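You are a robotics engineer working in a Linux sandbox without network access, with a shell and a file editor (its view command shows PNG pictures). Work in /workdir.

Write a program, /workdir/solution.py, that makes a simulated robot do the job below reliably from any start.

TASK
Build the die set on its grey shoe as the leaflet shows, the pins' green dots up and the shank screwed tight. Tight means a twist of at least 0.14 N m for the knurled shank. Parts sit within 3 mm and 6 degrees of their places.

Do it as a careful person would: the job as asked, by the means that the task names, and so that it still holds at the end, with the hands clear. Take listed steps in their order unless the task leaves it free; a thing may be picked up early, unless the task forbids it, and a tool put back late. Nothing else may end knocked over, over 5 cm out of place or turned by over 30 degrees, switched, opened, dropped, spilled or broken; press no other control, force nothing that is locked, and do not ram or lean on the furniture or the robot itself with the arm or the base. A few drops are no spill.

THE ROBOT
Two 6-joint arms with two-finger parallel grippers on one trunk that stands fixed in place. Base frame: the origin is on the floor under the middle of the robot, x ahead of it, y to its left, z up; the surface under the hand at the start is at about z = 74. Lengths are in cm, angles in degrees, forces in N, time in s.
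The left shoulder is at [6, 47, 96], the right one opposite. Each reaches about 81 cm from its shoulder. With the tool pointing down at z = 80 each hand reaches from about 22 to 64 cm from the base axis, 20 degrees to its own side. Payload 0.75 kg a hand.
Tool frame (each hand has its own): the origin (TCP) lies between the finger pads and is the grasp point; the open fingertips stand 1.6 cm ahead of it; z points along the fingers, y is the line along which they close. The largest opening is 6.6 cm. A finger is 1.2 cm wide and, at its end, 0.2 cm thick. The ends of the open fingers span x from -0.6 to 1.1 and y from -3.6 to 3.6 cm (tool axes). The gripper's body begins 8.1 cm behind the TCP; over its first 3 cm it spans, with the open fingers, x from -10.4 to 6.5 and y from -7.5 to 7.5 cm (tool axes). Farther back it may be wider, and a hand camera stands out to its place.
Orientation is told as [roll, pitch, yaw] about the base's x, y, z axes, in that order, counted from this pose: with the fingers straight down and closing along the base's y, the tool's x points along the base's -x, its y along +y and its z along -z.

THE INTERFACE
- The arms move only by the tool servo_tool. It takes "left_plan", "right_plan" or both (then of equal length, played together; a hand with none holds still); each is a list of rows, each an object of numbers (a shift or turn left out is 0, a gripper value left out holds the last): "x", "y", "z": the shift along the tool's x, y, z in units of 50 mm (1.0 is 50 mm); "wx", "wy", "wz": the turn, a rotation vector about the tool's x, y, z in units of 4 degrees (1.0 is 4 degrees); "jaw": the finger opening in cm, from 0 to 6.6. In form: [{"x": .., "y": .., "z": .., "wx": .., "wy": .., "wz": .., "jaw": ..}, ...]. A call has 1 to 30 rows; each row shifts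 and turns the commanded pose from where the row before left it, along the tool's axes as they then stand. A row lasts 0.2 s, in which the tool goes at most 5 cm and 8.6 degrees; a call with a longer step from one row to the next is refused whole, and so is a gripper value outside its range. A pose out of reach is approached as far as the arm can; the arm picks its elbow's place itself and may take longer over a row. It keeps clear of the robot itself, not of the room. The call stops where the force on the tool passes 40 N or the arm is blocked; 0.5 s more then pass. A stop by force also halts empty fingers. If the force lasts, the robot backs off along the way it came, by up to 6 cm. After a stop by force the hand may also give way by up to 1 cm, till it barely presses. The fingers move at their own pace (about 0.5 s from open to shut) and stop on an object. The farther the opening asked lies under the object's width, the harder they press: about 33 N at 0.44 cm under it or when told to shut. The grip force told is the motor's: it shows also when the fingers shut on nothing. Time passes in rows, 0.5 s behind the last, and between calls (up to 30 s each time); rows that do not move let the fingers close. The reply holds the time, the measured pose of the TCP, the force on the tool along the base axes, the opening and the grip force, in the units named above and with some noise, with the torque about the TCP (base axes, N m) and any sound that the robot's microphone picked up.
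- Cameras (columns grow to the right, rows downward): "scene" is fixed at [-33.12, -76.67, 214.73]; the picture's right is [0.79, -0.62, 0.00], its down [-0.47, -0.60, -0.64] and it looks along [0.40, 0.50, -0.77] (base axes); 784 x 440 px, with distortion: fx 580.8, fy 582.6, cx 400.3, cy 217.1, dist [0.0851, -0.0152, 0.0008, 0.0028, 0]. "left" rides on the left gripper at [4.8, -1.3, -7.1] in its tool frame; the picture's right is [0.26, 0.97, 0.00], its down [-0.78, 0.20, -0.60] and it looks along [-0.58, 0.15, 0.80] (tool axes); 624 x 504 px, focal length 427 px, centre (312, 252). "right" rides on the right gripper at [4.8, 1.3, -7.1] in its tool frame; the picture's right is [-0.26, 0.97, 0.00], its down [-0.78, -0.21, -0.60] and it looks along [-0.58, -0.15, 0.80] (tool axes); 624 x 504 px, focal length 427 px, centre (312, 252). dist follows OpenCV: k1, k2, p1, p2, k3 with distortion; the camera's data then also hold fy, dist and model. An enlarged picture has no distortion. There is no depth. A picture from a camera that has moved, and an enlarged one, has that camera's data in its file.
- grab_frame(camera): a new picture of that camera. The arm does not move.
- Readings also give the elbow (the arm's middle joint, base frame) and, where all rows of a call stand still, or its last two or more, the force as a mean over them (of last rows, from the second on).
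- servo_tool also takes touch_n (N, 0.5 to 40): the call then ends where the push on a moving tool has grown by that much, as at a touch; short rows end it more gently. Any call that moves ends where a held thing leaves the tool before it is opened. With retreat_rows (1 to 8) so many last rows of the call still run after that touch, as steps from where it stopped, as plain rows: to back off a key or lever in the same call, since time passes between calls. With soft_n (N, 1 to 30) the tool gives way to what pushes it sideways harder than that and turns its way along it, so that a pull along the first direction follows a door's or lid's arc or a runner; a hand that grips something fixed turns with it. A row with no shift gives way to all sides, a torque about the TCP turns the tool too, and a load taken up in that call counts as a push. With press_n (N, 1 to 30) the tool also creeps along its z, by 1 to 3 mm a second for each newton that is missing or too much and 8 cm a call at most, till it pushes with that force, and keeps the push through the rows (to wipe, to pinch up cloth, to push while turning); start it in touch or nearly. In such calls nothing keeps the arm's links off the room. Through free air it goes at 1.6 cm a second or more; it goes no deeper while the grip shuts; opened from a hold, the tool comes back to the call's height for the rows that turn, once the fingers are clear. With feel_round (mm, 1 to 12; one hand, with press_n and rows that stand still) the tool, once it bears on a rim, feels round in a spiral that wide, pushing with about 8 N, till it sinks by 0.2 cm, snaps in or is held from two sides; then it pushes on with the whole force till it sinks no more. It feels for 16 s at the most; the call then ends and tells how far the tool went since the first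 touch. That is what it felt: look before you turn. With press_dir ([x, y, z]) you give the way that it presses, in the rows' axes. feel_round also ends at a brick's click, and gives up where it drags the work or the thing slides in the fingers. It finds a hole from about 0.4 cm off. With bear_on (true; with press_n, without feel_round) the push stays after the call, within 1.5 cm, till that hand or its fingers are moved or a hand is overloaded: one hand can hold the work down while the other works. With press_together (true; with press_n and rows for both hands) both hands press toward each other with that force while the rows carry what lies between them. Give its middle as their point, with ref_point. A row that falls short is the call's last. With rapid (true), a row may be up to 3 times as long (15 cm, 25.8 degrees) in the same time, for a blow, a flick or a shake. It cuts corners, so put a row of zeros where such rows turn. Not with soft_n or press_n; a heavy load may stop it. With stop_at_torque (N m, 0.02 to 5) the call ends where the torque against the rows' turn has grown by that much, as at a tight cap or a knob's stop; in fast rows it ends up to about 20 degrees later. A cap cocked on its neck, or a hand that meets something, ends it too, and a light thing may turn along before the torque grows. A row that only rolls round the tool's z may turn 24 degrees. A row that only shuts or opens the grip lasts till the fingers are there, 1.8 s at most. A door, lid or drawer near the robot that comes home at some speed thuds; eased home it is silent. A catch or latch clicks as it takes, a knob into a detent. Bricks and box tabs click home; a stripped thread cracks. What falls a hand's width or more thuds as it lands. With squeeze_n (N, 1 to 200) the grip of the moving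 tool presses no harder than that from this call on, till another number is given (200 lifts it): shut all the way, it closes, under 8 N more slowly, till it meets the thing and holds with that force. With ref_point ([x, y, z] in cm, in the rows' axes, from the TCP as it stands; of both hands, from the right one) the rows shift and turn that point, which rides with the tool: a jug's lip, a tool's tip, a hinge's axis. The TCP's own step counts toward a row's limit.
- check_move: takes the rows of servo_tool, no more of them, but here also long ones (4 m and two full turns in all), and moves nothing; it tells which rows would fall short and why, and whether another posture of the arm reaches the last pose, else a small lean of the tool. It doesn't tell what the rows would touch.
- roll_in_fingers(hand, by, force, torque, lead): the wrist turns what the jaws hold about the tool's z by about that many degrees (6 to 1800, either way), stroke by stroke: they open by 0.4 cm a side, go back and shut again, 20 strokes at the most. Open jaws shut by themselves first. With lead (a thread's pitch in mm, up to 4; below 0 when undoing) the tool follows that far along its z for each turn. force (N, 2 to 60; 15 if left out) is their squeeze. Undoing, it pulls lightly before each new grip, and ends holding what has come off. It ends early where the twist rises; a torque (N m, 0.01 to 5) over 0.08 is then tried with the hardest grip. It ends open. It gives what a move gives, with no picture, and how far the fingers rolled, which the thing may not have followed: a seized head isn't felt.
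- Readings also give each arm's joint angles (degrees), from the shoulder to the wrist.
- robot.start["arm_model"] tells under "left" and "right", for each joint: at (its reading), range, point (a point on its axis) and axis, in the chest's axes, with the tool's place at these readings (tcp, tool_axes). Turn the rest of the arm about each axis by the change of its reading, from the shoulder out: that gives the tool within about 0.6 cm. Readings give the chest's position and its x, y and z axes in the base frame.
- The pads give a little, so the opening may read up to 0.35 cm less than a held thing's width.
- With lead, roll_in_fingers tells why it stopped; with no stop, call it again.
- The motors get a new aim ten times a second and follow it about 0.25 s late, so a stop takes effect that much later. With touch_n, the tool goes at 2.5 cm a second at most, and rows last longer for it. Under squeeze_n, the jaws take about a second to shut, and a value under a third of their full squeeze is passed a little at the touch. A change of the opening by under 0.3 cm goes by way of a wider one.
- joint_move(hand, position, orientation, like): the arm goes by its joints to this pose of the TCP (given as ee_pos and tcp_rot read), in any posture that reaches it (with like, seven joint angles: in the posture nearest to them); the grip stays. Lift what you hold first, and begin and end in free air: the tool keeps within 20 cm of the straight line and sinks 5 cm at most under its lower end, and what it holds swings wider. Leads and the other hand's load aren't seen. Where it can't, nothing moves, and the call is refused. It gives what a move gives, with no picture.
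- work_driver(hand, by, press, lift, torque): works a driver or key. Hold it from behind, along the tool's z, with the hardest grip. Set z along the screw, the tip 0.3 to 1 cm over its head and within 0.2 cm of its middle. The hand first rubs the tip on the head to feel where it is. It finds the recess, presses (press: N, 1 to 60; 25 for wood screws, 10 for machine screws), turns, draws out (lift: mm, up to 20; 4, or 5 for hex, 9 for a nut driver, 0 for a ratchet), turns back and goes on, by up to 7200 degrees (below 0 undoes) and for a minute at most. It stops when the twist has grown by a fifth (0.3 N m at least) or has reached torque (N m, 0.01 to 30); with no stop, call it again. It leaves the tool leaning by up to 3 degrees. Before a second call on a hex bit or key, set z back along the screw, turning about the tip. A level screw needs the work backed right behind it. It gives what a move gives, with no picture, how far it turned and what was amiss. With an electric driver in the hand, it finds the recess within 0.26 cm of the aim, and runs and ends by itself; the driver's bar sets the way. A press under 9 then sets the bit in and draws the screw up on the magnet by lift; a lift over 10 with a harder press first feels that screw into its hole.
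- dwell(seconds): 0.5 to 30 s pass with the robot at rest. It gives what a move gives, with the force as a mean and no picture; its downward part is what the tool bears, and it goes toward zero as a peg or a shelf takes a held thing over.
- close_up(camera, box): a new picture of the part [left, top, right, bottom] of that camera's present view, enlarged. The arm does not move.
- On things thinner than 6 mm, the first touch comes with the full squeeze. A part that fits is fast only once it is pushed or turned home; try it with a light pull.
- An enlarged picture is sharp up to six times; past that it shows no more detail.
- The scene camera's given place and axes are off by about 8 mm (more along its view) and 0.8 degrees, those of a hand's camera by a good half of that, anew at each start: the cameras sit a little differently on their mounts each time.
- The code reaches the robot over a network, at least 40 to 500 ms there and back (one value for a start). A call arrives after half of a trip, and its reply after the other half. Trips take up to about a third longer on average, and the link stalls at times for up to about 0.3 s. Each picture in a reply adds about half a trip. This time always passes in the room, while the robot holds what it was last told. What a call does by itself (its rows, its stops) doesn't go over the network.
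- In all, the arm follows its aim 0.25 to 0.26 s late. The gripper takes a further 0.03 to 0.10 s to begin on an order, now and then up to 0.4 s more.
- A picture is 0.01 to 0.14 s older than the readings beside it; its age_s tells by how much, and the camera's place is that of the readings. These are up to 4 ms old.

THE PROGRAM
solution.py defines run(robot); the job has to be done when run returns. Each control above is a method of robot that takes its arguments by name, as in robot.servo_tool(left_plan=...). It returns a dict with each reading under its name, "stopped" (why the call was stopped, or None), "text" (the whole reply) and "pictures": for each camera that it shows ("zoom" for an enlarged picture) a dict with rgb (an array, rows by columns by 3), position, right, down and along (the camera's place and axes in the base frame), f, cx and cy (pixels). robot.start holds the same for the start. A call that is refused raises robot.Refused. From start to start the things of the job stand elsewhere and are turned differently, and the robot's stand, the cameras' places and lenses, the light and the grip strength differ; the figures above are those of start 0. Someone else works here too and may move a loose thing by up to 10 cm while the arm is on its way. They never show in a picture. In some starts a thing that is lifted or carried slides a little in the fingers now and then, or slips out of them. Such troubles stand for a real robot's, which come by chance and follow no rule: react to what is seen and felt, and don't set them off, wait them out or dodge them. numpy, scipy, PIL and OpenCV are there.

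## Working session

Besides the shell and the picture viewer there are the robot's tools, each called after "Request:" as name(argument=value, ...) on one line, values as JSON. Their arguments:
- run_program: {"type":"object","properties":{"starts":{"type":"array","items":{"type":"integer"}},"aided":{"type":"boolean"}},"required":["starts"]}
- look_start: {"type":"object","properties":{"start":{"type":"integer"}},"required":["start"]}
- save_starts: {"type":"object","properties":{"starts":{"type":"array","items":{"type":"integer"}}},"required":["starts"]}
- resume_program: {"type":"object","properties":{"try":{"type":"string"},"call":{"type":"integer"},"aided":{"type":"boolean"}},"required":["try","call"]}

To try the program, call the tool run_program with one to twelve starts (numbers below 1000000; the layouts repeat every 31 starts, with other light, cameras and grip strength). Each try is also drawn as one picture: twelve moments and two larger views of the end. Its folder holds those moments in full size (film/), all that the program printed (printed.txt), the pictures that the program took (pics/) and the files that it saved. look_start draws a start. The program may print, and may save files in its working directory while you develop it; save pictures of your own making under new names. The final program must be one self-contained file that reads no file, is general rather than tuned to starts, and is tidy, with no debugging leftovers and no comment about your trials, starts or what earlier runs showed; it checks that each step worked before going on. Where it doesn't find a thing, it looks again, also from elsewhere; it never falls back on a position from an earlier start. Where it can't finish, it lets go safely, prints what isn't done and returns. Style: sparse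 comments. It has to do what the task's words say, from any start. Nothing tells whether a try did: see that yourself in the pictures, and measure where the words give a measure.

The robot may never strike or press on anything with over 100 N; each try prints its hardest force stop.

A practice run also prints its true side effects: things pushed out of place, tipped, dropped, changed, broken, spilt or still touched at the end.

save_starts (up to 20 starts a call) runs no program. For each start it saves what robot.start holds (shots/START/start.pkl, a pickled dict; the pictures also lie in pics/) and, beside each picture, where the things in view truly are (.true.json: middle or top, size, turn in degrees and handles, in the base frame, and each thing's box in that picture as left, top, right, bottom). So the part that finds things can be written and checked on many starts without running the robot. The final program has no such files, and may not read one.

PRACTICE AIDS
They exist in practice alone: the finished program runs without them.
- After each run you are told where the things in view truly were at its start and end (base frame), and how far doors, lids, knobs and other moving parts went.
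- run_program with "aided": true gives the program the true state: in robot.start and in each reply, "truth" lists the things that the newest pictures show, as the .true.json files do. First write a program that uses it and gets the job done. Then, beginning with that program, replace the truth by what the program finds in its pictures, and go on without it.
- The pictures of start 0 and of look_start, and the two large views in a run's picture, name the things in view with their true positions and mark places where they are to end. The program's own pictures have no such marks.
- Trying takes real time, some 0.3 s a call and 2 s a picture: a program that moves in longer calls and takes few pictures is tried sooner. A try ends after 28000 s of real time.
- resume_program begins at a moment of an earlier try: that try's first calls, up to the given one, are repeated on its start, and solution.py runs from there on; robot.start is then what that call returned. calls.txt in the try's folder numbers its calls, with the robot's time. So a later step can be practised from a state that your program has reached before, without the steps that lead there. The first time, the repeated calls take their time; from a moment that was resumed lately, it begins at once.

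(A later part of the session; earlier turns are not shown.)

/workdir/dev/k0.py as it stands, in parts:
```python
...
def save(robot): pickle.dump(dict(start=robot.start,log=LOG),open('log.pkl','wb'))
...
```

View /workdir/v/a.png

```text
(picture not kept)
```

```bash
cd /workdir; sed -n 1060,1510p solution.py
```

```text
    def build_in(self, body, seat):
        self.forget(body)
        body.seat, body.T = seat, self.shoe.T @ seat
        self.built.append(body)

    @property
    def shoe(self):
        return next((b for b in self.loose if b.kind == "shoe"), None)

    @property
    def bodies(self):
        return self.loose + (self.built if self.shoe else [])

    def host(self, body):
        return body if body.seat is None else self.shoe

    def of(self, kind):
        return [b for b in self.loose if b.kind == kind]

    def missing(self):
        kinds = [b.kind for b in self.loose + self.built]
        return [kind for kind, n in COUNTS.items() if kinds.count(kind) < n]

    def set_mount(self, arm, views):
        at = arm.slot[MOUNT]
        arm.errors[MOUNT], self.P[np.ix_(at, at)] = fit_mount(arm, views)

    def shift(self, view, d):
        """Changes the state by d. Gives the camera's nudge for each of its arm's errors."""
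        for arm in self.arms:
            arm.errors = arm.errors + d[arm.slot]
        arm, camera = view.arm, view.arm.place_camera(view)
        for body in self.bodies:
            if body is arm.held:
                arm.grip = nudged(pose(PAD), d[body.slot]) @ shifted(arm.grip, -PAD)
                body.T = view.tool @ arm.grip
            else:
                body.T = nudged(body.T, d[body.slot]) if body.seat is None else self.shoe.T @ body.seat
        return camera

    def rows(self, view, camera, body, X, G):
        """How measures along G at the body's points X change with the state."""
        J, arm = np.zeros((len(X), len(self.P))), view.arm
        by_arm = -np.c_[G, np.cross(X - view.eye, G)] @ camera
        if body is arm.held:
            J[:, arm.slot[MOUNT]] = by_arm[:, MOUNT]
            J[:, body.slot] = np.c_[G, np.cross(X - apply(view.tool, PAD), G)] @ camera[:, MOUNT]
        else:
            host = self.host(body)
            J[:, arm.slot] = by_arm
            J[:, host.slot] = np.c_[G, np.cross(X - host.T[:3, 3], G)]
        return J

    def match(self, view):
        """Finds the known bodies one by one, each narrowing the search for the next.

        Gives the shift that it made to the state, the bodies found and those plainly not there.
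        """
        total, P = np.zeros(len(self.P)), self.P.copy()
        camera = self.shift(view, total)
        found, absent = [], []

        def rank(body):
            shown = view.shows(apply(body.T, body.shape.patch_points())).mean() if body.shape.box else 0.3
            return -min(shown, 0.7), list(COUNTS).index(body.kind)

        for body in sorted(self.bodies, key=rank):
            if not 2 < view.depth(body.middle) < 70 or abs(view.project(body.middle) - view.centre).max() > 700:
                continue
            X = apply(body.T, view.outline(body, self.bodies)[0])
            if len(X) < (40 if body.shape.box else 20):
                continue
            centre = X.mean(0)
            z, uv = view.depth(centre), view.project(centre)
            G = np.c_[np.eye(2), (view.centre - uv) / view.f] @ view.T[:3, :3].T * view.f / z
            J = self.rows(view, camera, body, np.array([centre] * 2), G)
            spin = np.zeros(len(P))
            spin[view.arm.slot], spin[self.host(body).slot[5]] = -camera[5], 1
            steps = int(min(5, 1.3 * np.sqrt(spin @ P @ spin) / DEG)) if body.shape.box else 0
            S = J @ P @ J.T
            reach = min(110, 3 * np.sqrt(np.linalg.eigvalsh(S).max()) + 0.12 * view.f / z + 2)
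            score, slid, turn = view.search(body, reach, self.bodies, 2 * DEG * np.arange(-steps, steps + 1))
            body.score = score
            if quality(body) < 0.4 + 0.25 * ramp(reach * z / view.f, 0.7, 2.0):
                patch = apply(body.T, body.finish()[1])
                if z < 45 and view.visible(body, patch, self.bodies).mean() > (0.9 if lean_of(body.T) < 0.6 else 0.35):
                    absent.append(body)
                continue
            turned = body.T[:3, 3] + rot_z(turn) @ (centre - body.T[:3, 3])
            miss, noise = slid + view.project(turned) - uv, [0.1 * view.f / z + 1.5] * 2
            if steps:
                J, miss, noise = np.vstack([J, spin]), np.r_[miss, turn], noise + [1.5 * DEG]
            K = P @ J.T @ np.linalg.inv(J @ P @ J.T + np.diag(noise) ** 2)
            own = apply(inv(body.T), centre)
            self.shift(view, K @ miss)
            left = K[:, :2] @ (uv + miss[:2] - view.project(apply(body.T, own)))
            total, P = total + K @ miss + left, P - K @ J @ P
            camera = self.shift(view, left)
            found.append(body)
        return total, found, absent

    def refine(self, view, total, found):
        """Draws the outlines of the bodies found onto the picture's edges. Gives those that fit."""
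        camera, after = self.shift(view, 0 * total), self.P
        for i, spread in enumerate((4, 3, 2.5, 2, 1.6, 1.4, 1.4)):
            if i in (0, 3):
                outlines = {body: view.outline(body, self.bodies) for body in found}
            H, g, kept = np.zeros_like(self.P), np.zeros(len(self.P)), []
            for body in (b for b in found if len(outlines[b][0]) >= 10):
                X, G, miss, body.fit = view.pulls(body, outlines[body], spread)
                if i < 4 or body.fit > 0.3:
                    J = self.rows(view, camera, body, X, G)
                    H, g = H + J.T @ J, g + J.T @ (miss + J @ total)
                    kept.append(body)
            after = np.linalg.solve(np.eye(len(H)) + self.P @ H, self.P)
            camera, total, found = self.shift(view, after @ g - total), after @ g, kept
        self.P = (after + after.T) / 2
        return found

    def follow_slide(self, view):
        """Looks for the held part wherever it may have slid or swung to between the pads. Gives how far that is."""
        arm, body = view.arm, view.arm.held
        arm.place_camera(view)
        pivot, axes = apply(view.tool, PAD), np.kron(np.eye(2), view.tool[:3, :3])
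        across = view.project(pivot + axes[:3, 0]) - view.project(pivot)
        before, others = view.tool @ arm.grip, [b for b in self.bodies if b is not body and b.distance(pivot) < 4]

        def merit(trial):
            plausible = ramp(trial.distance(pivot), 0.7, 0.3) * (1 - 0.8 * norm(gap(before, trial.T)[3:]))
            return plausible * (trial.score - 0.05) * np.sqrt(len(view.outline(trial, others)[0]))

        def guess(slide, swung):
            trial = Body(body.kind, view.tool @ pose(PAD + slide * UP, rot_y(swung)) @ shifted(arm.grip, -PAD))
            trial.score, slid, _ = view.search(trial, (0.25 + 0.2 * abs(slide)) * norm(across), others, detail=9)
            trial.T = shifted(trial.T, axes[:3, 0] * (slid @ across) / (across @ across))
            return trial

        def fitted(trial):
            fit_alone(view, trial, others, axes @ np.diag((SLIDE * [3, 1, 3, 1, 3, 1]) ** -2.0) @ axes.T, pivot)
            trial.score = view.search(trial, 0, others, detail=18)[0] * trial.fit
            return trial

        best = fitted(Body(body.kind, before))
        if quality(best) < 0.8 and best.fit < 0.85 and all(b.distance(best.hull).min() > 0 for b in others):
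            slides = np.r_[-2.4:-1:0.4, -0.9:1:0.3, 1.2:min(4.5, body.shape.span + 1):0.4]
            ways = itertools.product(slides, np.array([-35, -20, -9, 0, 9, 20, 35]) * DEG)
            other = max(map(fitted, sorted(itertools.starmap(guess, ways), key=merit)[-8:]), key=merit)
            best = other if merit(other) > max(1.5, 1.6 * merit(best)) else best
        slid = gap(pose(pivot), best.T @ inv(before) @ pose(pivot))
        if quality(best) < 0.35 or norm(slid[:3]) < 0.25 and norm(slid[3:]) < 5 * DEG:
            return np.zeros(6)
        arm.grip = inv(view.tool) @ best.T
        self.enter(body, 2 * SLIDE)
        return slid

    def holder_seats(self, kind):
        holders = self.of("holder") if kind in SPIGOT else []
        return [holder.T @ pose([x, 0, 4.0 - SPIGOT[kind]]) for holder in holders for x in (-6, 6)]

    def candidates(self, view, kind, anywhere):
        """Upright parts of that kind that the picture may show whole, each with its score."""
        for T in self.holder_seats(kind) + (sightings(view, kind) if anywhere or kind not in SPIGOT else []):
            body, on_bench = Body(kind, T), T[2, 3] < TABLE + 1
            if not view.shows(body.middle[None])[0]:
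                continue
            for reach, turns in ((1.6, (-8, -4, 0, 4, 8)), (0.4, (-2, 0, 2))) if on_bench else ((0.6, (0,)),):
                top = apply(body.T, [0, 0, body.shape.patch[2]])
                body.score, slid, turn = view.search(body, reach * view.f / view.depth(top), self.bodies,
                                                     np.array(turns if body.shape.box else (0,)) * DEG)
                body.T = nudged(body.T, np.r_[view.on_level(view.project(top) + slid, top[2]) - top, 0, 0, turn])
            if body.shape.box:
                body.score *= 0.5 + 0.5 * ramp(bores_shown(view, body, self.bodies), 0.15, 0.5)
            if on_bench and kind in SPIGOT:
                body.score -= 0.15
            if view.visible(body, apply(body.T, body.shape.patch_points()), self.bodies).mean() > 0.8:
                yield body

    def discover(self, view, enough, wanted):
        """Adds the missing parts that the picture shows well enough, and gives them."""
        count = len(self.loose)
        for boxes in (True, False) if enough < 1 else ():
            kinds = [kind for kind in self.missing() if kind in wanted and bool(SHAPES[kind].box) == boxes]
            tried = [body for kind in kinds for body in self.candidates(view, kind, enough < 0.7)]
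            for body in sorted(tried, key=lambda b: -b.score * b.shape.radius ** 0.5):
                top = apply(body.T, [0, 0, body.shape.height])
                middle = top if body.T[2, 3] > TABLE + 1 else np.r_[body.xy, TABLE + 1]
                free = all(o.distance(middle) > 0.8 for o in self.bodies) and self.leaflet.distance(top[None]) > -1
                if quality(body) > enough and free and body.kind in self.missing():
                    self.add(body, spread_of(1.0, 0.01, 0.1, 3 if boxes else 0))
        return self.loose[count:]

    def update(self, view, enough=0.75, wanted=tuple(COUNTS)):
        """Takes in a picture. Gives the bodies that it shows."""
        arm = view.arm
        moved = gap(arm.looked_from, view.read)
        keep, at = np.exp(-0.05 - norm(moved[:3]) / 12 - norm(moved[3:])), arm.slot[REST]
        arm.looked_from = view.read
        arm.errors[REST] *= keep
        self.P[at] *= keep
        self.P[:, at] *= keep
        self.P[at, at] += (1 - keep ** 2) * ARM_SPREAD[REST] ** 2
        for body in self.loose:
            self.loosen(body, SLIDE if body is arm.held else spread_of(0.015, yaw=0.05 if body.shape.box else 0))
        total, found, absent = self.match(view)
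        new = self.discover(view, enough, wanted)
        if new:
            self.shift(view, -np.pad(total, (0, len(self.P) - len(total))))
            total, found, absent = self.match(view)
        fitting = self.refine(view, total, found)
        for doubt in (0.1, 0.3):
            easy = new + [b for b in fitting if b.fit > 0.55]
            strained = [b for b in found + absent if b.kind in BLOCKS and b not in easy]
            if strained:
                self.doubt(arm, doubt, strained)
                total, found, absent = self.match(view)
                fitting = self.refine(view, total, found)
        for body in list(self.loose):
            body.misses = 0 if body in fitting else body.misses + (body in absent and body is not arm.held)
            if body.misses > 1:
                self.lose(body)
            elif body in new and not (body in fitting and body.fit > 0.65 * enough):
                self.forget(body)
        return [b for b in fitting if b in self.bodies]

    def draw_up(self, views):
        """Makes the map from the first pictures: the big parts first, as they tell the arms' errors best."""
        for view in views[::-1]:
            self.update(view, 0.85, BLOCKS + ("plate",))
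        for arm in self.arms:
            self.doubt(arm, 0.15, self.loose)
        for view in views[::-1]:
            self.update(view, 0.92)
        grids, bench, seen = zip(*(top_view(view, "bench", TABLE, 0.5) for view in views))
        X, bench, seen = grids[0], sum(bench), sum(seen)
        self.front = X[np.argmax(bench.sum(1) > 0.8 * seen.sum(1) + 1), 0, 0]
        self.leaflet.find(X, bench, seen - bench)
        for view in views:
            if self.missing():
                self.update(view)


# ---------------------------------------------------------------- planning

# Where a part can be held, the proper way first: how high on it the fingertips end, its width there,
# and where they end when they come from its foot.
GRIPS = {"button": [(1.15, 3.0, 1.7)], "post": [(1.8, 1.8, 2.8)], "spring": [(0.9, 3.4, 1.3)],
         "pin": [(2.9, 2.2, 4.3), (5.0, 2.2, 6.0), (1.0, 2.2, 2.0)], "plate": [(0.3, 5.0, 1.0), (1.45, 2.6, 2.2)],
         "bush": [(0.9, 3.0, 0.9)], "punch": [(3.8, 1.8, 4.6)], "shank": [(1.2, 3.6, 2.2), (3.1, 1.95, 4.4)]}
ALL_TURNS = np.arange(0, 360, 10) * DEG
WIDE, NARROW = 1.6, 0.8
Hold = collections.namedtuple("Hold", "grip width makeshift")
Carry = collections.namedtuple("Carry", "cost arm hold goal")


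def hold_for(kind, lean=0.0, rank=0, yaw=0.0):
    """The hold of a tool that leans so much against the part, about the closing line."""
    (top, width, foot), R = GRIPS[kind][rank], hand_axes(yaw, lean)
    half = 0.3 * abs(np.cos(lean)) + 0.48 * abs(np.sin(lean))
    if kind == "bush" and np.cos(lean) < 0.4:
        width = 2 * SHAPES[kind].radius
    return Hold(inv(pose((top + half if np.cos(lean) > -0.1 else foot - half) * UP - R @ PAD, R)), width, rank > 0)


def holds_for(kind):
    shape = SHAPES[kind]
    holds = [hold_for(kind, lean * DEG, rank, yaw * DEG) for rank in range(len(GRIPS[kind]))
             for lean in range(-180, 180, 4) for yaw in (range(0, 180, 15) if shape.box and rank else (0,))]
    for side in (1, -1) if shape.height < OPEN - WIDE and not shape.box else ():
        by_the_ends = pose(PAD, rot([side * np.pi / 2, 0, 0])) @ pose(-shape.height / 2 * UP)
        holds.append(Hold(by_the_ends, shape.height, True))
    return holds


def hand_balls(arm, jaw):
    """The hand as balls (x, y, z, r) in its own axes, with the margin that each is to keep."""
    balls = [(x, side * (jaw / 2 + y), TIP_Z - d, 0.05 + 0.1 * d)
             for d in (0, 0.8, 1.6, 2.5, 3.5, 4.5, 6, 7.5) for side in (1, -1)
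             for x in np.linspace(-0.25 - 0.362 * d, 0.72 + 0.225 * d, 3) for y in (0.1 * d, 0.22 + 0.44 * d)]
    balls += [(x, y, -8.3, 1.0) for x in (-3, -1, 1, 2.5) for y in np.linspace(-7.5, 7.5, 11)]
    return np.array(balls + [(5.4, -1.4 * arm.sign, -8, 2.4), (-8.3, 0, -11.5, 4.5), (0, 0, -20, 6)])


def room_for(world, X, ignore):
    """How far each point is from the bench and all that stands on it."""
    gaps = [b.distance(X) for b in world.bodies if b is not ignore]
    return np.min(gaps + [X[:, 2] - TABLE, world.leaflet.distance(X) - 0.5], axis=0)


def hand_room(world, tool, balls, ignore=None):
    return room_for(world, apply(tool, balls[:, :3]), ignore) - balls[:, 3]


def drawn_back(tool, height):
    """The tool's pose drawn back along the fingers till it stands so much higher."""
    return shifted(tool, tool[:3, 2] * height / min(tool[2, 2], -0.6))


def route(world, arm, goal):
    """Read poses by which the hand and its load go up, across and down to the read pose goal."""
    way = gap(arm.read, goal)
    if norm(way[:2]) < 2.5 and norm(way[3:]) < 10 * DEG:
        return [goal]
    balls, first, last = hand_balls(arm, arm.jaw if arm.held else OPEN), arm.joints(arm.read), arm.joints(goal)
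    if arm.held:
        balls = np.vstack([balls, np.pad(apply(arm.grip, arm.held.shape.hull), ((0, 0), (0, 1)))])
    stops = np.linspace(0, 1, 2 + int(max(norm(way[:2]) / 3.8, abs(last - first).max() / (15 * DEG))))
    path = [pose(arm.read[:3, 3] + k * way[:3], arm.forward(first + k * (last - first))[0][:3, :3]) for k in stops]
    hulls, level = [b.hull for b in world.bodies if b is not arm.held], TABLE
    for T in path:
        X = apply(arm.true(T), balls[:, :3])
        ground = np.full(len(X), TABLE + (0.0 if arm.held and not world.missing() else 7.7))
        for hull in hulls:
            near = norm(X[:, None, :2] - hull[:, :2]).min(1) < balls[:, 3] + 4.0
            ground[near] = np.maximum(ground[near], hull[:, 2].max())
        level = max(level, T[2, 3] + (ground + 3.0 + balls[:, 3] - X[:, 2]).max())
    path = [arm.within_reach(shifted(T, max(0, level - T[2, 3]) * UP)) for T in path]
    for T, _ in itertools.product(path[1:-1], range(10)):
        T[0, 3] -= (world.leaflet.distance(apply(arm.true(T), balls[:, :3])) - balls[:, 3]).min() < 2
    return path + [goal]


def opening_at(world, arm, body, tool, width):
    """How far the fingers can open round the part with the tool there."""
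    roomy = hand_room(world, tool, hand_balls(arm, width + WIDE), body).min() > 0
    return min(OPEN, width + (WIDE if roomy else NARROW))


def stance(world, arm, body, T, hold, slack=0.0):
    """The cost and the turn about the part's axis with which the arm best holds the part at T."""
    wide, narrow = (hand_balls(arm, hold.width + more) for more in (WIDE, NARROW))
    best, least = (np.inf, None), abs(lean_of(T) + lean_of(hold.grip) - np.pi)
    for angle in (0, np.pi) if body.shape.box else ALL_TURNS:
        turn = pose(0, rot_z(angle))
        tool = T @ turn @ inv(hold.grip)
        askew = abs(wrap(np.arctan2(-tool[0, 1], tool[1, 1]) - arm.heading_to(T[:3, 3]))) / DEG
        cost = 0.12 * askew + 0.4 * max(0, askew - 115) + 25 * (abs(tool[2, 1]) + np.pi - lean_of(tool) - least)
        if cost > best[0] or abs(tool[2, 1]) > 0.45 or tool[2, 2] > -0.58 + 0.1 * slack:
            continue
        spare = arm.spare(tool) + 2 * slack
        if spare > 0.5:
            spare = min(spare, arm.spare(shifted(tool, 5 * UP)) + 2 * slack)
            room = hand_room(world, tool, wide, body)
            cost += 3 * max(0, 5 - spare) + 25 * max(0, (np.minimum(wide[:, 3], 0.6) - room).max())
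            if spare > 0.5 and cost < best[0] and hand_room(world, tool, narrow, body).min() > -0.3 * slack:
                best = (cost, turn)
    return best


def free_spots(world, body, giver, taker):
    """Upright poses on the bare bench, the handiest for the two arms first."""
    shape, spots = body.shape, []
    for x, y, yaw in itertools.product(range(27, 57, 2), range(-28, 46, 2), range(0, 180, 30) if shape.box else (0,)):
        T = pose([x, y, TABLE], rot_z(yaw * DEG))
        X = apply(T, shape.hull * [1, 1, 0] + UP)
        room = min(o.distance(X).min() for o in world.loose if o is not body)
        on_bench = x > world.front + 4 and X[:, 0].min() > max(21, world.front + 0.5)
        if room > 1.8 and on_bench and world.leaflet.distance(X).min() > 5:
            stretch = [max(0, norm(T[:2, 3] - arm.shoulder[:2]) - 55) for arm in (giver, taker)]
            cramped = max(0, (4.5 if lean_of(body.T) < 0.6 else 7.5) - room)
            spots.append((stretch[0] + 1.5 * stretch[1] + 2 * cramped + 0.05 * norm(T[:2, 3] - body.xy), T))
    return [T for _, T in sorted(spots, key=lambda spot: spot[0])]


def resting_place(world, arm):
    """A pose close by in which the arm can let go of its part: upright if it can be, or else as it hangs."""
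    body, hold = arm.held, Hold(arm.grip, arm.jaw, False)
    body.T = arm.tool @ arm.grip
    spots = free_spots(world, body, arm, arm)
    spots = sorted(spots, key=lambda T: norm(T[:2, 3] - body.xy))[:80] + spots[:80]
    spots += [shifted(body.T, [*(T[:2, 3] - body.xy), 0]) for T in spots]
    lowest = np.vstack([body.shape.hull, apply(inv(arm.grip), hand_balls(arm, arm.jaw)[:12, :3] + 0.1 * UP)])
    for slack, T in itertools.product((0.0, 1.5), spots):
        T = shifted(T, (TABLE - apply(T, lowest)[:, 2].min()) * UP)
        clear = all(other.distance(apply(T, lowest)).min() > 1.0 for other in world.bodies if other is not body)
        if clear and stance(world, arm, body, T, hold, slack)[0] < 40 + 40 * slack:
            return T
    return None


class Planner:
    """Finds the way in which a part is best taken up and carried on toward its seat."""

    def __init__(self, world, body, slack=0.0):
        self.world, self.body, self.slack, self.known = world, body, slack, {}
        self.holds = holds_for(body.kind)

    def holding(self, arm, T, index):
        key = arm.side, T.tobytes(), index
            self.known[key] = stance(self.world, arm, self.body, T, self.holds[index], self.slack)[0]

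    def carry(self, source, goal, rough=False):
        """The cheapest way for one hand to take the part from one pose to another."""
        grips, makeshift = np.array([h.grip for h in self.holds]), np.array([h.makeshift for h in self.holds])
        tilts = np.array([abs(lean_of(T) - np.arccos(-grips[:, 2, 2])) / DEG for T in (source, goal)])
        efforts = (0.3 if rough else 1) * (tilts + 0.02 * tilts ** 2).mean(0)
        efforts += 5 * (grips[:, 0, 2] > 0.42) + 30 * makeshift
        best = Carry(np.inf, None, None, goal)
        usable = np.flatnonzero((tilts.max(0) < 53) & (rough | ~makeshift))
        for index, arm in itertools.product(usable[np.argsort(efforts[usable])], self.world.arms):
            cost = efforts[index] + 3 * max(0, norm(goal[:2, 3] - arm.shoulder[:2]) - 62) * (not rough)
            for T in (source, goal):
                if cost < best.cost:
                    cost += self.holding(arm, T, index)
            if cost < best.cost:
                best = Carry(cost, arm, self.holds[index], goal)
        return best

    def by_way_of(self, stages, enough):
        """The best first carry over stages of three poses: as the part is let go, as it then rests, and after that."""
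        found = []
        for let_go, rest, after in stages:
            first = self.carry(self.body.T, let_go, rough=True)
            if first.cost < np.inf:
                found.append(first._replace(cost=first.cost + self.carry(rest, after).cost))
            if sum(carry.cost < np.inf for carry in found) == enough:
                break
        return min(found + [Carry(np.inf, None, None, None)], key=lambda carry: carry.cost)

    def next_carry(self, goal):
        """To the goal itself, or to where it stands handier, or to where it lies handier; else None."""
        world, body, shape = self.world, self.body, self.body.shape
        lean, tipped = lean_of(body.T) / DEG, max((90, *shape.lying)) - 90

        def leaning(spot, degrees, yaw):
            return shape.resting(spot[:2, 3], TABLE, degrees * DEG, yaw) if degrees else spot

        def standing(spot):
            """A hand turns a part by a right angle at most; a stout one tips onto its foot by itself."""
            return [leaning(spot, tipped, yaw) for yaw in ALL_TURNS[::3]] if tipped and lean > 95 else [spot]

        best, detour = self.carry(body.T, goal), 45 if body.kind in ("post", "punch") else 22
        giver = self.carry(body.T, body.T, rough=True).arm if best.cost > detour + 8 else None
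        if giver and lean < 135:
            spots = free_spots(world, body, giver, world.arms[0])[:60:2]
            relay = self.by_way_of([(T, spot, goal) for spot in spots for T in standing(spot)], 8)
            if relay.cost + detour < best.cost:
                best = relay
        if giver and best.cost == np.inf:
            spots = free_spots(world, body, giver, giver)[:18:3]
            best = self.by_way_of([(T, spot, spot) for spot in spots for T in standing(spot)], 8)
            if best.cost == np.inf and not shape.box:
                leans = max(shape.lying[0], lean - 75), shape.lying[0], tipped
                stages = [[leaning(spot, a, yaw) for a in leans] for spot in spots for yaw in ALL_TURNS[::3]]
                best = self.by_way_of(stages, 8)
        return best if best.cost < np.inf else None


def view_pose(world, arm, target, distance, slant, turn=0.0):
```

```bash
cd /workdir; sed -n 1510,1980p solution.py
```

```text
def view_pose(world, arm, target, distance, slant, turn=0.0):
    """A clear pose from which the camera sees the target above the fingers, if it can be past all else; or None."""
    ray, balls, hindered = arm.nominal[:3, :3] @ unit([0, -0.2, 1]), hand_balls(arm, OPEN), []
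    for farther, lean in itertools.product((0, 3, 6), np.r_[slant - 25:46:4, slant - 29:-26:-4]):
        R = hand_axes(arm.heading_to(target) + turn * DEG, lean * DEG)
        eye = target - (distance + farther) * R @ ray
        T = pose(eye - R @ arm.nominal[:3, 3], R)
        if arm.spare(T) > 2 and hand_room(world, T, balls, arm.held).min() > 2.5:
            if not any(b.hides(eye, target[None] - 0.7 * UP, 0)[0] for b in world.bodies if b.distance(target) > 0):
                return T
            hindered.append(T)
    return hindered[0] if hindered else None


# ---------------------------------------------------------------- the job

# The leaflet's steps: the part, its seat on the shoe and the heights above it at which it has to find a way in.
STEPS = [("button", (0, ROW_Y, 1.6), (0.9,)), ("post", (0, POST_Y, 1.4), (1.1,)),
         ("pin", (PIN_X, ROW_Y, 0.5), (2.0,)), ("pin", (-PIN_X, ROW_Y, 0.5), (2.0,)),
         ("spring", (PIN_X, ROW_Y, 2.5), (5.2,)), ("spring", (-PIN_X, ROW_Y, 2.5), (5.2,)),
         ("bush", (PIN_X, ROW_Y, 4.7), (3.0,)), ("bush", (-PIN_X, ROW_Y, 4.7), (3.0,)),
         ("plate", (0, ROW_Y, 5.25), (2.45, 1.45)),
         ("punch", (0, ROW_Y, 3.85), (3.7,)), ("shank", (0, ROW_Y, 7.3), (1.5,))]
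PITCH, SHANK_HOME, TIGHT = 0.15, 6.7, 0.2
PARK = (27, 45, 108)
SURVEY = {"left": [(26, 42), (42, 38), (42, 14), (26, 16)], "right": [(26, -24), (42, -22), (36, -6), (24, -2)]}


class Job:
    def __init__(self, robot):
        self.robot = robot
        self.arms = [Arm(robot, "left"), Arm(robot, "right")]
        self.world = Map(self.arms)
        self.out, self.view, self.twist = None, None, 0.0
        self.steps, self.finds, self.patience = list(STEPS), [], 220

    # -------- moving and looking

    def gets_to(self, arm, T, **options):
        """Goes up, across and down to about the pose T. Gives whether it has got there."""
        if self.out not in (None, arm):
            self.park(self.out)
        self.out = arm
        goal = arm.within_reach(arm.reading_for(T))
        for step in (4.0, 2.0, 1.0, 1.0):
            stopped = arm.send(route(self.world, arm, goal), step=step, wait=1, **options)
            self.check_hold(arm)
            if not stopped and norm(gap(arm.read, goal)[:3]) < 3:
                return True
        return False

    def travel(self, arm, T, **options):
        if not self.gets_to(arm, T, **options):
            arm.wary += 1
            raise Trouble("the arm does not get there")

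    def park(self, arm):
        self.out = arm
        self.travel(arm, pose(np.array(PARK) * [1, arm.sign, 1], DOWN))
        self.out = None

    def look(self, arm, **options):
        """Takes a picture into the map. Gives the bodies seen."""
        self.view = arm.picture()
        slid = self.world.follow_slide(self.view) if arm.held else np.zeros(6)
        seen = self.world.update(self.view, **options)
        if norm(slid[:3]) > 1.0 or norm(slid[3:]) > 10 * DEG:
            raise Trouble(f"the {arm.held.kind} has slid in the fingers")
        return seen

    def sees(self, arm, body):
        return body in self.look(arm) and quality(body) + body.fit > (0.9 if lean_of(body.T) < 0.3 else 1.1)

    def survey(self):
        views = []
        self.park(self.arms[1])
        for arm in self.arms:
            own = []
            for xy in SURVEY[arm.side]:
                self.travel(arm, pose([*xy, 104], hand_axes(-15 * DEG * arm.sign, -15 * DEG)), jaw=OPEN)
                own.append(arm.picture())
                if len(own) == 2:
                    arm.send([], wait=3, jaw=3.5)
                    self.world.set_mount(arm, [own[-1], arm.picture()])
            views += own
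        self.world.draw_up(views)
        for xy in itertools.product((54, 30), (-25, 0, 22, 45)):
            if self.world.missing():
                self.look_at(np.r_[xy, TABLE], 30, 10)
        for body in self.world.loose:
            body.checked = True

    def look_at(self, target, distance, slant, turn=0.0, **options):
        """Looks with the nearer hand that can. Gives the bodies seen, or None if neither can."""
        def effort(arm):
            return norm(target[:2] - arm.shoulder[:2]) - (12 if arm is self.out else 0)

        self.patience -= 1
        if self.patience < 0:
            raise Trouble("the search has gone on for too long")
        holding = [arm for arm in self.arms if arm.held]
        for arm in holding or sorted(self.arms, key=effort):
            T = view_pose(self.world, arm, target, distance, slant, turn)
            if T is not None and self.gets_to(arm, T, jaw=None if arm.held else OPEN):
                return self.look(arm, **options)
        return None

    def seats(self, kind):
        """The poses in which a part of that kind may sit in a hole or on a pin."""
        poses = [shoe.T @ pose(seat) for k, seat, _ in self.steps[:2] if k == kind for shoe in self.world.of("shoe")]
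        return poses + self.world.holder_seats(kind)

    def examine(self, kind, at):
        """Looks closely from several sides at what may be the part. Gives it, or None if it is not there."""
        inquiry, body = Inquiry(self.world, kind, self.seats(kind)), Body(kind, pose(at))
        for turn in (35, -35, 0, 70, -70, 15, -15):
            if self.look_at(at, 14 + 1.2 * body.shape.span, 25, turn, enough=1) is None:
                continue
            body = inquiry.add(self.view, self.view.project(at), nearby=body.credit < 0.6)
            looks, at = len(inquiry.pictures), body.middle if body.credit > 0.45 else at
            if body.credit < 0.18 * looks or body.credit > 0.9 and looks > 1 or looks > 2:
                break
        return body if body.credit > 0.44 and len(inquiry.pictures) > 1 else None

    def leads(self, kind):
        """Places at which the last picture may show the part, each after its promise, the best first."""
        world, view, seats, leads = self.world, self.view, self.seats(kind), []
        for body in [b for b in world.of(kind) if not b.checked]:
            leads.append((0.5 + quality(body), body.middle))
            world.forget(body)
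        pixels = [(view.project(Body(kind, T).middle), 0.05) for T in seats if view.shows(T[None, :3, 3])[0]]
        for uv, strength in pixels + strangers(unexplained(view, world), kind):
            if all(promise < 1.2 or norm(view.project(at) - uv) > 75 for promise, at in leads):
                body = Inquiry(world, kind, seats).add(view, uv)
                leads.append((1.5 * strength + body.credit, body.middle))
        return sorted(leads, key=lambda lead: -lead[0])

    def hunt(self, kind, near, everywhere=True):
        """Looks for a missing part round the place given, then all over the bench. A doubtful find has to wait."""
        def trust(body):
            return body.credit - 0.07 * sum(k == kind and norm(xy - body.xy) < 2.5 for k, xy in self.finds)

        world, doubtful, count = self.world, [], len(self.world.of(kind))
        spots = sorted(itertools.product((26, 42, 58), range(-32, 60, 17)), key=lambda xy: norm(xy - near))
        for slant, turn, enough in ((12, 0, 0.7), (30, -40, 0.55))[:1 + everywhere]:
            sights, tried = [(near, turn), (near, turn + 70)] + [(xy, turn) for xy in spots], []
            for xy, heading in sights if everywhere else sights[:4]:
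                if self.look_at(np.r_[xy, TABLE], 30, slant, heading, enough=enough) is None:
                    continue
                if kind in BLOCKS and len(world.of(kind)) > count:
                    return
                for promise, at in [] if kind in BLOCKS else self.leads(kind):
                    fresh = all(norm(at - p) > 2.5 or promise > was + 0.3 for was, p in tried)
                    if fresh and promise > 2 * enough - 0.8:
                        tried.append((promise, at))
                        doubtful += filter(None, [self.examine(kind, at)])
                        if doubtful and trust(doubtful[-1]) > 0.55:
                            return self.accept(doubtful[-1])
            if everywhere and doubtful and max(map(trust, doubtful)) > enough - 0.25:
                return self.accept(max(doubtful, key=trust))

    def accept(self, body):
        self.finds.append((body.kind, body.xy))
        self.world.lay(body)

    def take_stock(self, kind):
        """Finds again what has gone from its place, and gives the loose parts of that kind."""
        world = self.world
        for body in [b for b in world.loose if b.kind in GRIPS and not b.checked]:
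            world.lose(body)
        for other in world.missing():
            needed = other in ("shoe", kind) and not world.of(other)
            if other in world.missing() and (needed or other in world.lost):
                self.hunt(other, world.lost.get(other, np.array([42.0, 10.0])), needed)
                if other not in world.missing() or not needed:
                    world.lost.pop(other, None)
        return world.of(kind) if world.shoe else []

    # -------- picking and placing

    def holding_turn(self, arm, body, T, hold):
        turn = stance(self.world, arm, body, T, hold, slack=1.5)[1]
        if turn is None:
            raise Trouble(f"the {body.kind} cannot be held there")
        return turn

    def check_hold(self, arm):
        body = arm.held
        if body and arm.jaw < 0.6:
            body.T, arm.held = arm.tool @ arm.grip, None
            self.world.lose(body)
            raise Trouble(f"the {body.kind} has slipped out of the hand")

    def pick(self, arm, body, hold):
        world, grip, turn = self.world, hold.grip, self.holding_turn(arm, body, body.T, hold)
        over = body.hull[:, 2].max() - apply(body.T @ turn @ inv(grip), PAD)[2] + 0.4

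        def above(height):
            return drawn_back(body.T @ turn @ inv(grip), height)

        self.travel(arm, above(over + 5), jaw=opening_at(world, arm, body, above(0), hold.width))
        for height, doubt in ((over + 1.2, 0.4), (0.7, 0.2)):
            world.loosen(body, spread_of(doubt, yaw=2))
            if not self.sees(arm, body):
                world.lose(body)
                raise Trouble(f"the {body.kind} is not where it was")
            arm.settle(above(height), within=0.2, rise=0.35, tries=6)
        if not arm.settle(above(0), within=0.1, rise=0.1) and norm(gap(arm.tool, above(0))[:3]) > 0.3:
            arm.wary += 2
            self.back_off(arm, body, hold.width)
            raise Trouble(f"the hand does not get to the {body.kind}")
        arm.send([], wait=3, jaw=0.0)
        if not -0.45 - 0.4 * (lean_of(body.T) > 0.3) < arm.jaw - hold.width < 0.25 + 0.5 * (lean_of(body.T) > 0.3):
            self.back_off(arm, body, hold.width)
            world.lose(body)
            raise Trouble(f"the fingers did not close on the {body.kind}")
        start, arm.held, self.finds = arm.tool, body, []
        arm.grip = inv(start) @ body.T @ turn
        arm.grip[1, 3] -= apply(arm.grip, apply(inv(grip), PAD))[1]
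        world.enter(body, SLIDE + spread_of(0.1, 0.1, 3, 3) * (lean_of(body.T) > DEG))
        X = np.vstack([body.hull, body.T[:3, 3]])
        caught = [h for h in np.arange(0.3, 7, 0.45) if room_for(world, X + max(0.3, h - 0.6) * UP, body).min() < 0.1]
        for height in caught + [max(caught + [1.5]) + 2]:
            arm.edge_to(shifted(start, height * UP), arm.grip[:3, 3])
            self.check_hold(arm)
        self.look(arm)

    def put(self, arm, place, entries=()):
        """Sets the held part down at place(), threading it in at each entry's height above that."""
        body = arm.held
        turn = self.holding_turn(arm, body, place(), Hold(arm.grip, arm.jaw, False))

        def at(height):
            return shifted(place() @ turn @ inv(arm.grip), height * UP)

        def height():
            return (arm.tool @ arm.grip)[2, 3] - place()[2, 3]

        def sink(to, **options):
            stopped = arm.edge_to(at(to), arm.grip[:3, 3], touching=True, **options)
            self.check_hold(arm)
            return not stopped

        def lower(floor, patience):
            stuck, lowest = 0, height()
            while stuck <= patience and height() > floor + 0.15:
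                z = height()
                stride = 0.45 if any(0 < entry - z < 0.6 for entry in entries) else 0.9
                aim = z if stuck else max(z - stride, floor - 0.1)
                if not sink(aim, push=stuck and 1.5 + stuck, stir=0.3 * (stuck > 1)):
                    break
                stuck, lowest = (0, height()) if height() < lowest - 0.15 else (stuck + 1, lowest)

        def thread_in(entry, aside):
            foot = arm.grip[:3, 3]
            arm.settle(shifted(at(entry - 0.05), aside - 0.35 * arm.swoop(foot)), foot, within=0.05)
            for push in (0, 1.5, 3):
                if not sink(entry - 0.3, using=SHOULDER, push=push) or height() < entry - 0.2:
                    break
            return height() < entry - 0.2

        top = max(entries, default=0.0)
        self.travel(arm, at(top + 4))
        self.look(arm)
        stops = arm.stops
        for attempt in range(8):
            arm.settle(at(top + 1.1), arm.grip[:3, 3], within=0.2, rise=0.35, tries=6)
            if norm(gap(arm.tool, at(top + 1.1))[:3]) > 1.0 or arm.stops > stops + 1:
                arm.wary += 2
                raise Trouble(f"the hand does not get there with the {body.kind}")
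            self.look(arm)
            self.check_hold(arm)
            aside = rot_z(2.4 * attempt) @ [(0.05 + 0.02 * attempt) * (attempt > 1), 0, 0]
            if all(thread_in(entry, aside) for entry in entries):
                lower(0, 3 if entries else 1)
                sink(height(), push=2.0)
                self.look(arm)
                home = height() < max(0.3, min(entries, default=0) - 0.8) and lean_of(inv(place()) @ body.T) < 6 * DEG
                if home or attempt and not entries:
                    return self.release(arm)
            for z in np.arange(height() + 0.4, top + 0.6, 0.5):
                arm.edge_to(at(z), arm.grip[:3, 3])
        raise Trouble(f"the {body.kind} does not go in")

    def release(self, arm):
        body = arm.held
        arm.edge_to(arm.tool, touching=True)
        body.T, arm.held = arm.tool @ arm.grip, None
        self.world.enter(body, spread_of(0.7, 0.7, 2, 2 if body.shape.box else 0))
        self.back_off(arm, body, arm.jaw)

    def back_off(self, arm, body, width):
        arm.send([], wait=3, jaw=opening_at(self.world, arm, body, arm.tool, width))
        arm.edge_to(drawn_back(arm.tool, 3.5), step=1.5)

    def set_down(self, arm, T):
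        body = arm.held
        self.put(arm, lambda: T)
        self.world.lay(body)
        if propped(body) > 0.3 or not self.sees(arm, body):
            self.world.lose(body)

    def empty_hands(self):
        for arm in (arm for arm in self.arms if arm.held):
            T = resting_place(self.world, arm)
            if T is None:
                arm.wary = 0.0
                raise Trouble(f"there is no room to put the {arm.held.kind} down")
            self.set_down(arm, T)

    def sits(self, body, seat, arm=None):
        """Whether the part is seen in that seat, at once from the arm given or else from elsewhere."""
        for turn in [None] * bool(arm) + [0, 50, -50]:
            seen = self.look(arm) if turn is None else self.look_at(body.middle, 17, 40, turn) or []
            if body not in self.world.loose or not self.world.shoe:
                break
            off = inv(self.world.shoe.T @ seat) @ body.T
            top = apply(off, body.shape.height * UP) - (body.shape.height + 0.1) * UP
            in_place = norm(top[:2]) < 0.35 and abs(top[2]) < 0.3 and lean_of(off) < 4 * DEG
            if body in seen and quality(body) > 0.6 and in_place:
                self.world.build_in(body, seat)
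                return True
        return False

    def advance(self, bodies):
        """Takes one of the parts a stage nearer to its seat. Gives the step that this completes, if any."""
        world, (kind, seat, entries) = self.world, self.steps[0]
        for step, body in itertools.product(self.steps[:2], bodies):
            there = step[0] == kind and norm(body.middle - Body(kind, world.shoe.T @ pose(step[1])).middle) < 0.9
            if there and self.sits(body, pose(step[1])):
                return step
        goal = world.shoe.T @ pose(seat)
        bodies = sorted(world.of(kind), key=lambda b: -norm(b.middle - self.arms[0].shoulder) - 30 * b.hull[:, 2].min())
        for slack, body in itertools.product((0.0, 1.0), bodies):
            carry = Planner(world, body, slack).next_carry(goal)
            if carry:
                break
        else:
            for body in bodies:
                world.lose(body)
            for arm in self.arms:
                arm.wary /= 2
            raise Trouble(f"no hand can take the {kind}")
        self.pick(carry.arm, body, carry.hold)
        if carry.goal is not goal:
            return self.set_down(carry.arm, carry.goal)
        shoe = world.shoe
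        self.put(carry.arm, lambda: shoe.T @ pose(seat), entries)
        return self.steps[0] if self.sits(body, pose(seat), carry.arm) else world.lose(body)

    def build_next(self):
        kind, last = self.steps[0][0], "it does not stay there"
        for arm in self.arms:
            arm.wary = 0.0
        for _ in range(12):
            try:
                self.empty_hands()
                bodies = self.take_stock(kind)
                if not bodies:
                    last = "it or the shoe is not to be found"
                    break
                done = self.advance(bodies)
                if done:
                    return self.steps.remove(done)
            except Trouble as trouble:
                print(f"Setback: {trouble}.")
                last = trouble
        raise Trouble(f"the {kind} did not get to its place: {last}")

    # -------- screwing

    def around_shank(self, arm, roll, height=0.0):
        """The tool's pose round the knurl with the wrist rolled so far: upright, or as nearly so as the arm reaches."""
        knurl = apply(self.world.built[-1].T, (GRIPS["shank"][0][0] + height) * UP)
        for lean in np.arange(0, 15, 0.25) * DEG:
            R = hand_axes(arm.heading_to(knurl), lean)
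            T = pose(knurl - TIP_Z * R[:, 2], R)
            q = arm.joints(arm.reading_for(T))
            if q[2] > 27 * DEG:
                break
        return T @ pose(0, rot_z(roll - q[5]))

    def close_in_on_shank(self, arm, roll, height):
        self.look(arm)
        T = self.around_shank(arm, roll, height)
        arm.settle(T, np.zeros(3), within=0.2 if height else 0.09, rise=0.35 if height else 0.2)
        if norm(gap(arm.tool, T)[:3] * [1, 1, 0.4]) > 0.4 + 0.3 * height:
            raise Trouble("the hand does not get to the shank")

    def stroke(self, arm, snug):
        """Grips the shank and turns it on. Gives whether it has got snug or, if it was that, tight."""
        body, width, start = self.world.built[-1], GRIPS["shank"][0][1], -(20 if snug else 130) * DEG
        arm.roll(start - 6 * DEG - arm.joints(arm.read)[5])
        self.close_in_on_shank(arm, start, 0.0)
        if snug:
            arm.roll(4 * DEG)
            friction = max(0.03, arm.twist())
        arm.send([], wait=3, jaw=0.0)
        if abs(arm.jaw - width) > 0.3:
            raise Trouble("the fingers did not close on the shank")
        if snug:
            twists = [0.0]
            for _ in range(15):
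                arm.roll(3 * DEG, touching=True)
                twists.append(arm.twist() - friction)
                if sum(t > TIGHT for t in twists) > 2 or twists[-1] > 1.45 * TIGHT or arm.jaw < width - 0.25:
                    break
            self.twist = np.mean(sorted(twists)[-2:])
            done = self.twist > TIGHT
        else:
            done = bool(arm.roll(-2 * start, 9 * DEG, touching=True, stop_at_torque=0.08))
        body.seat[2, 3] = max(SHANK_HOME, body.seat[2, 3] - PITCH * (arm.joints(arm.read)[5] - start) / (2 * np.pi))
        arm.send([], wait=3, jaw=width + WIDE)
        return done

    def screw_down(self, arm):
        """Turns the shank stroke by stroke till the wrist feels it tight."""
        opening, snug = GRIPS["shank"][0][1] + WIDE, False
        self.travel(arm, self.around_shank(arm, 0, 8), jaw=opening)
        try:
            for height in (4.5, 0.5):
                self.close_in_on_shank(arm, 0, height)
            for _ in range(12):
                was_snug, snug = snug, self.stroke(arm, snug)
                if was_snug and snug:
                    return
            raise Trouble("its twist does not rise")
        finally:
            arm.send([], wait=3, jaw=opening)
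            arm.edge_to(self.around_shank(arm, arm.joints(arm.read)[5], 5), step=1.5)

    def tighten(self):
        arm, shank, last = self.arms[0], self.world.built[-1], "it is not seen to sit on the plate"
        for _ in range(3):
            try:
                self.screw_down(arm)
                shank.seat[2, 3] = SHANK_HOME
                if self.sees(arm, shank):
                    return
            except Trouble as trouble:
                print(f"Setback: {trouble}.")
                last = trouble
        raise Trouble(f"the shank does not get tight: {last}")

    def withdraw(self):
        """Lets go of what is still held, on whatever is below it if need be, and takes the hands away."""
        with contextlib.suppress(Trouble):
            self.empty_hands()
        for arm in (arm for arm in self.arms if arm.held):
            drop = apply(arm.tool @ arm.grip, arm.held.shape.hull)[:, 2].min() - TABLE
            arm.send([shifted(arm.read, -drop * UP)], step=0.5, touch_n=10)
            self.release(arm)
        if self.out:
            self.park(self.out)


def run(robot):
    job = Job(robot)
    try:
        job.survey()
        while job.steps:
            job.build_next()
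        job.tighten()
        print(f"The die set is built, and its shank is tightened with {job.twist:.2f} N m.")
    except (Trouble, robot.Refused) as trouble:
        undone = [step[0] for step in job.steps] + ["tightening the shank"]
        print(f"Stopped, as {trouble}. Not done: {', '.join(undone)}.")
    try:
        job.withdraw()
    except (Trouble, robot.Refused) as trouble:
        print("Could not take the hands away:", trouble)
```

```bash
cd /workdir; cat dev/pics.py; head -30 runs/040_start424/calls.txt | cut -c1-200; python3 - <<'E'
from PIL import Image, ImageDraw
import glob, numpy as np, cv2
ims=[]
for s in range(420,430):
    fs=sorted(glob.glob(f'runs/040_start{s}/pics/*_left.png'),key=lambda f:int(f.split('/')[-1].split('_')[0]))
    pick=None
    for f in fs[::-1]:
        a=np.array(Image.open(f).convert('RGB')).astype(float)
        m=((a[...,1]>1.5*a[...,0])&(a[...,1]>1.15*a[...,2])&(a[...,1]>50)).astype(np.uint8)
        n,l,st,c=cv2.connectedComponentsWithStats(m)
        ar=sorted(st[1:,4])[::-1]
        if len(ar)>1 and ar[1]>120 and ar[1]>0.45*ar[0]:
            pick=f;break
    im=Image.open(pick or fs[-1]).convert('RGB').resize((400,323))
    ImageDraw.Draw(im).text((4,4),str(s)+' '+str(pick).split('/')[-1],fill='red')
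    ims.append(im)
W,H=400,323
M=Image.new('RGB',(W*4,H*3))
for i,im in enumerate(ims): M.paste(im,(i%4*W,i//4*H))
M.save('v/a.png')
E
```

```text
"""pics.py run t0 t1 cols scale: the program's own pictures between two clock times"""
from lib import *
r='/workdir/runs/'+sys.argv[1]; C=[l.split() for l in open(r+'/calls.txt')]; G=[c for c in C if c[3]=='grab_frame']
F=sorted(f for f in glob.glob(r+'/pics/*.png') if '/000_' not in f); print(len(G),len(F),F[:3]); ims=[]
for c,f in zip(G,F):
    if float(sys.argv[2])<=float(c[1])<=float(sys.argv[3]):
        im=cv2.imread(f); cv2.putText(im,f"{c[0]} {c[1]}s {f[-9:-4]}",(5,40),0,1.3,(0,255,255),3); ims.append(im)
cv2.imwrite('/workdir/v/a.png',mont(ims,int(sys.argv[4]),float(sys.argv[5])))
1 3.1 s servo_tool
2 5.9 s servo_tool
3 5.9 s grab_frame
4 8.2 s servo_tool
5 8.2 s grab_frame
6 9.7 s servo_tool
7 9.7 s grab_frame
8 13.0 s servo_tool
9 13.0 s grab_frame
10 15.8 s servo_tool
11 15.9 s grab_frame
12 18.8 s servo_tool
13 21.1 s servo_tool
14 21.2 s grab_frame
15 23.8 s servo_tool
16 23.9 s grab_frame
17 25.3 s servo_tool
18 25.3 s grab_frame
19 28.0 s servo_tool
20 28.1 s grab_frame
21 30.1 s servo_tool
22 30.1 s grab_frame
23 43.8 s servo_tool
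24 49.7 s servo_tool
25 49.7 s grab_frame
26 51.5 s servo_tool
27 51.5 s grab_frame
28 52.8 s servo_tool
29 53.6 s servo_tool
30 54.3 s servo_tool
```

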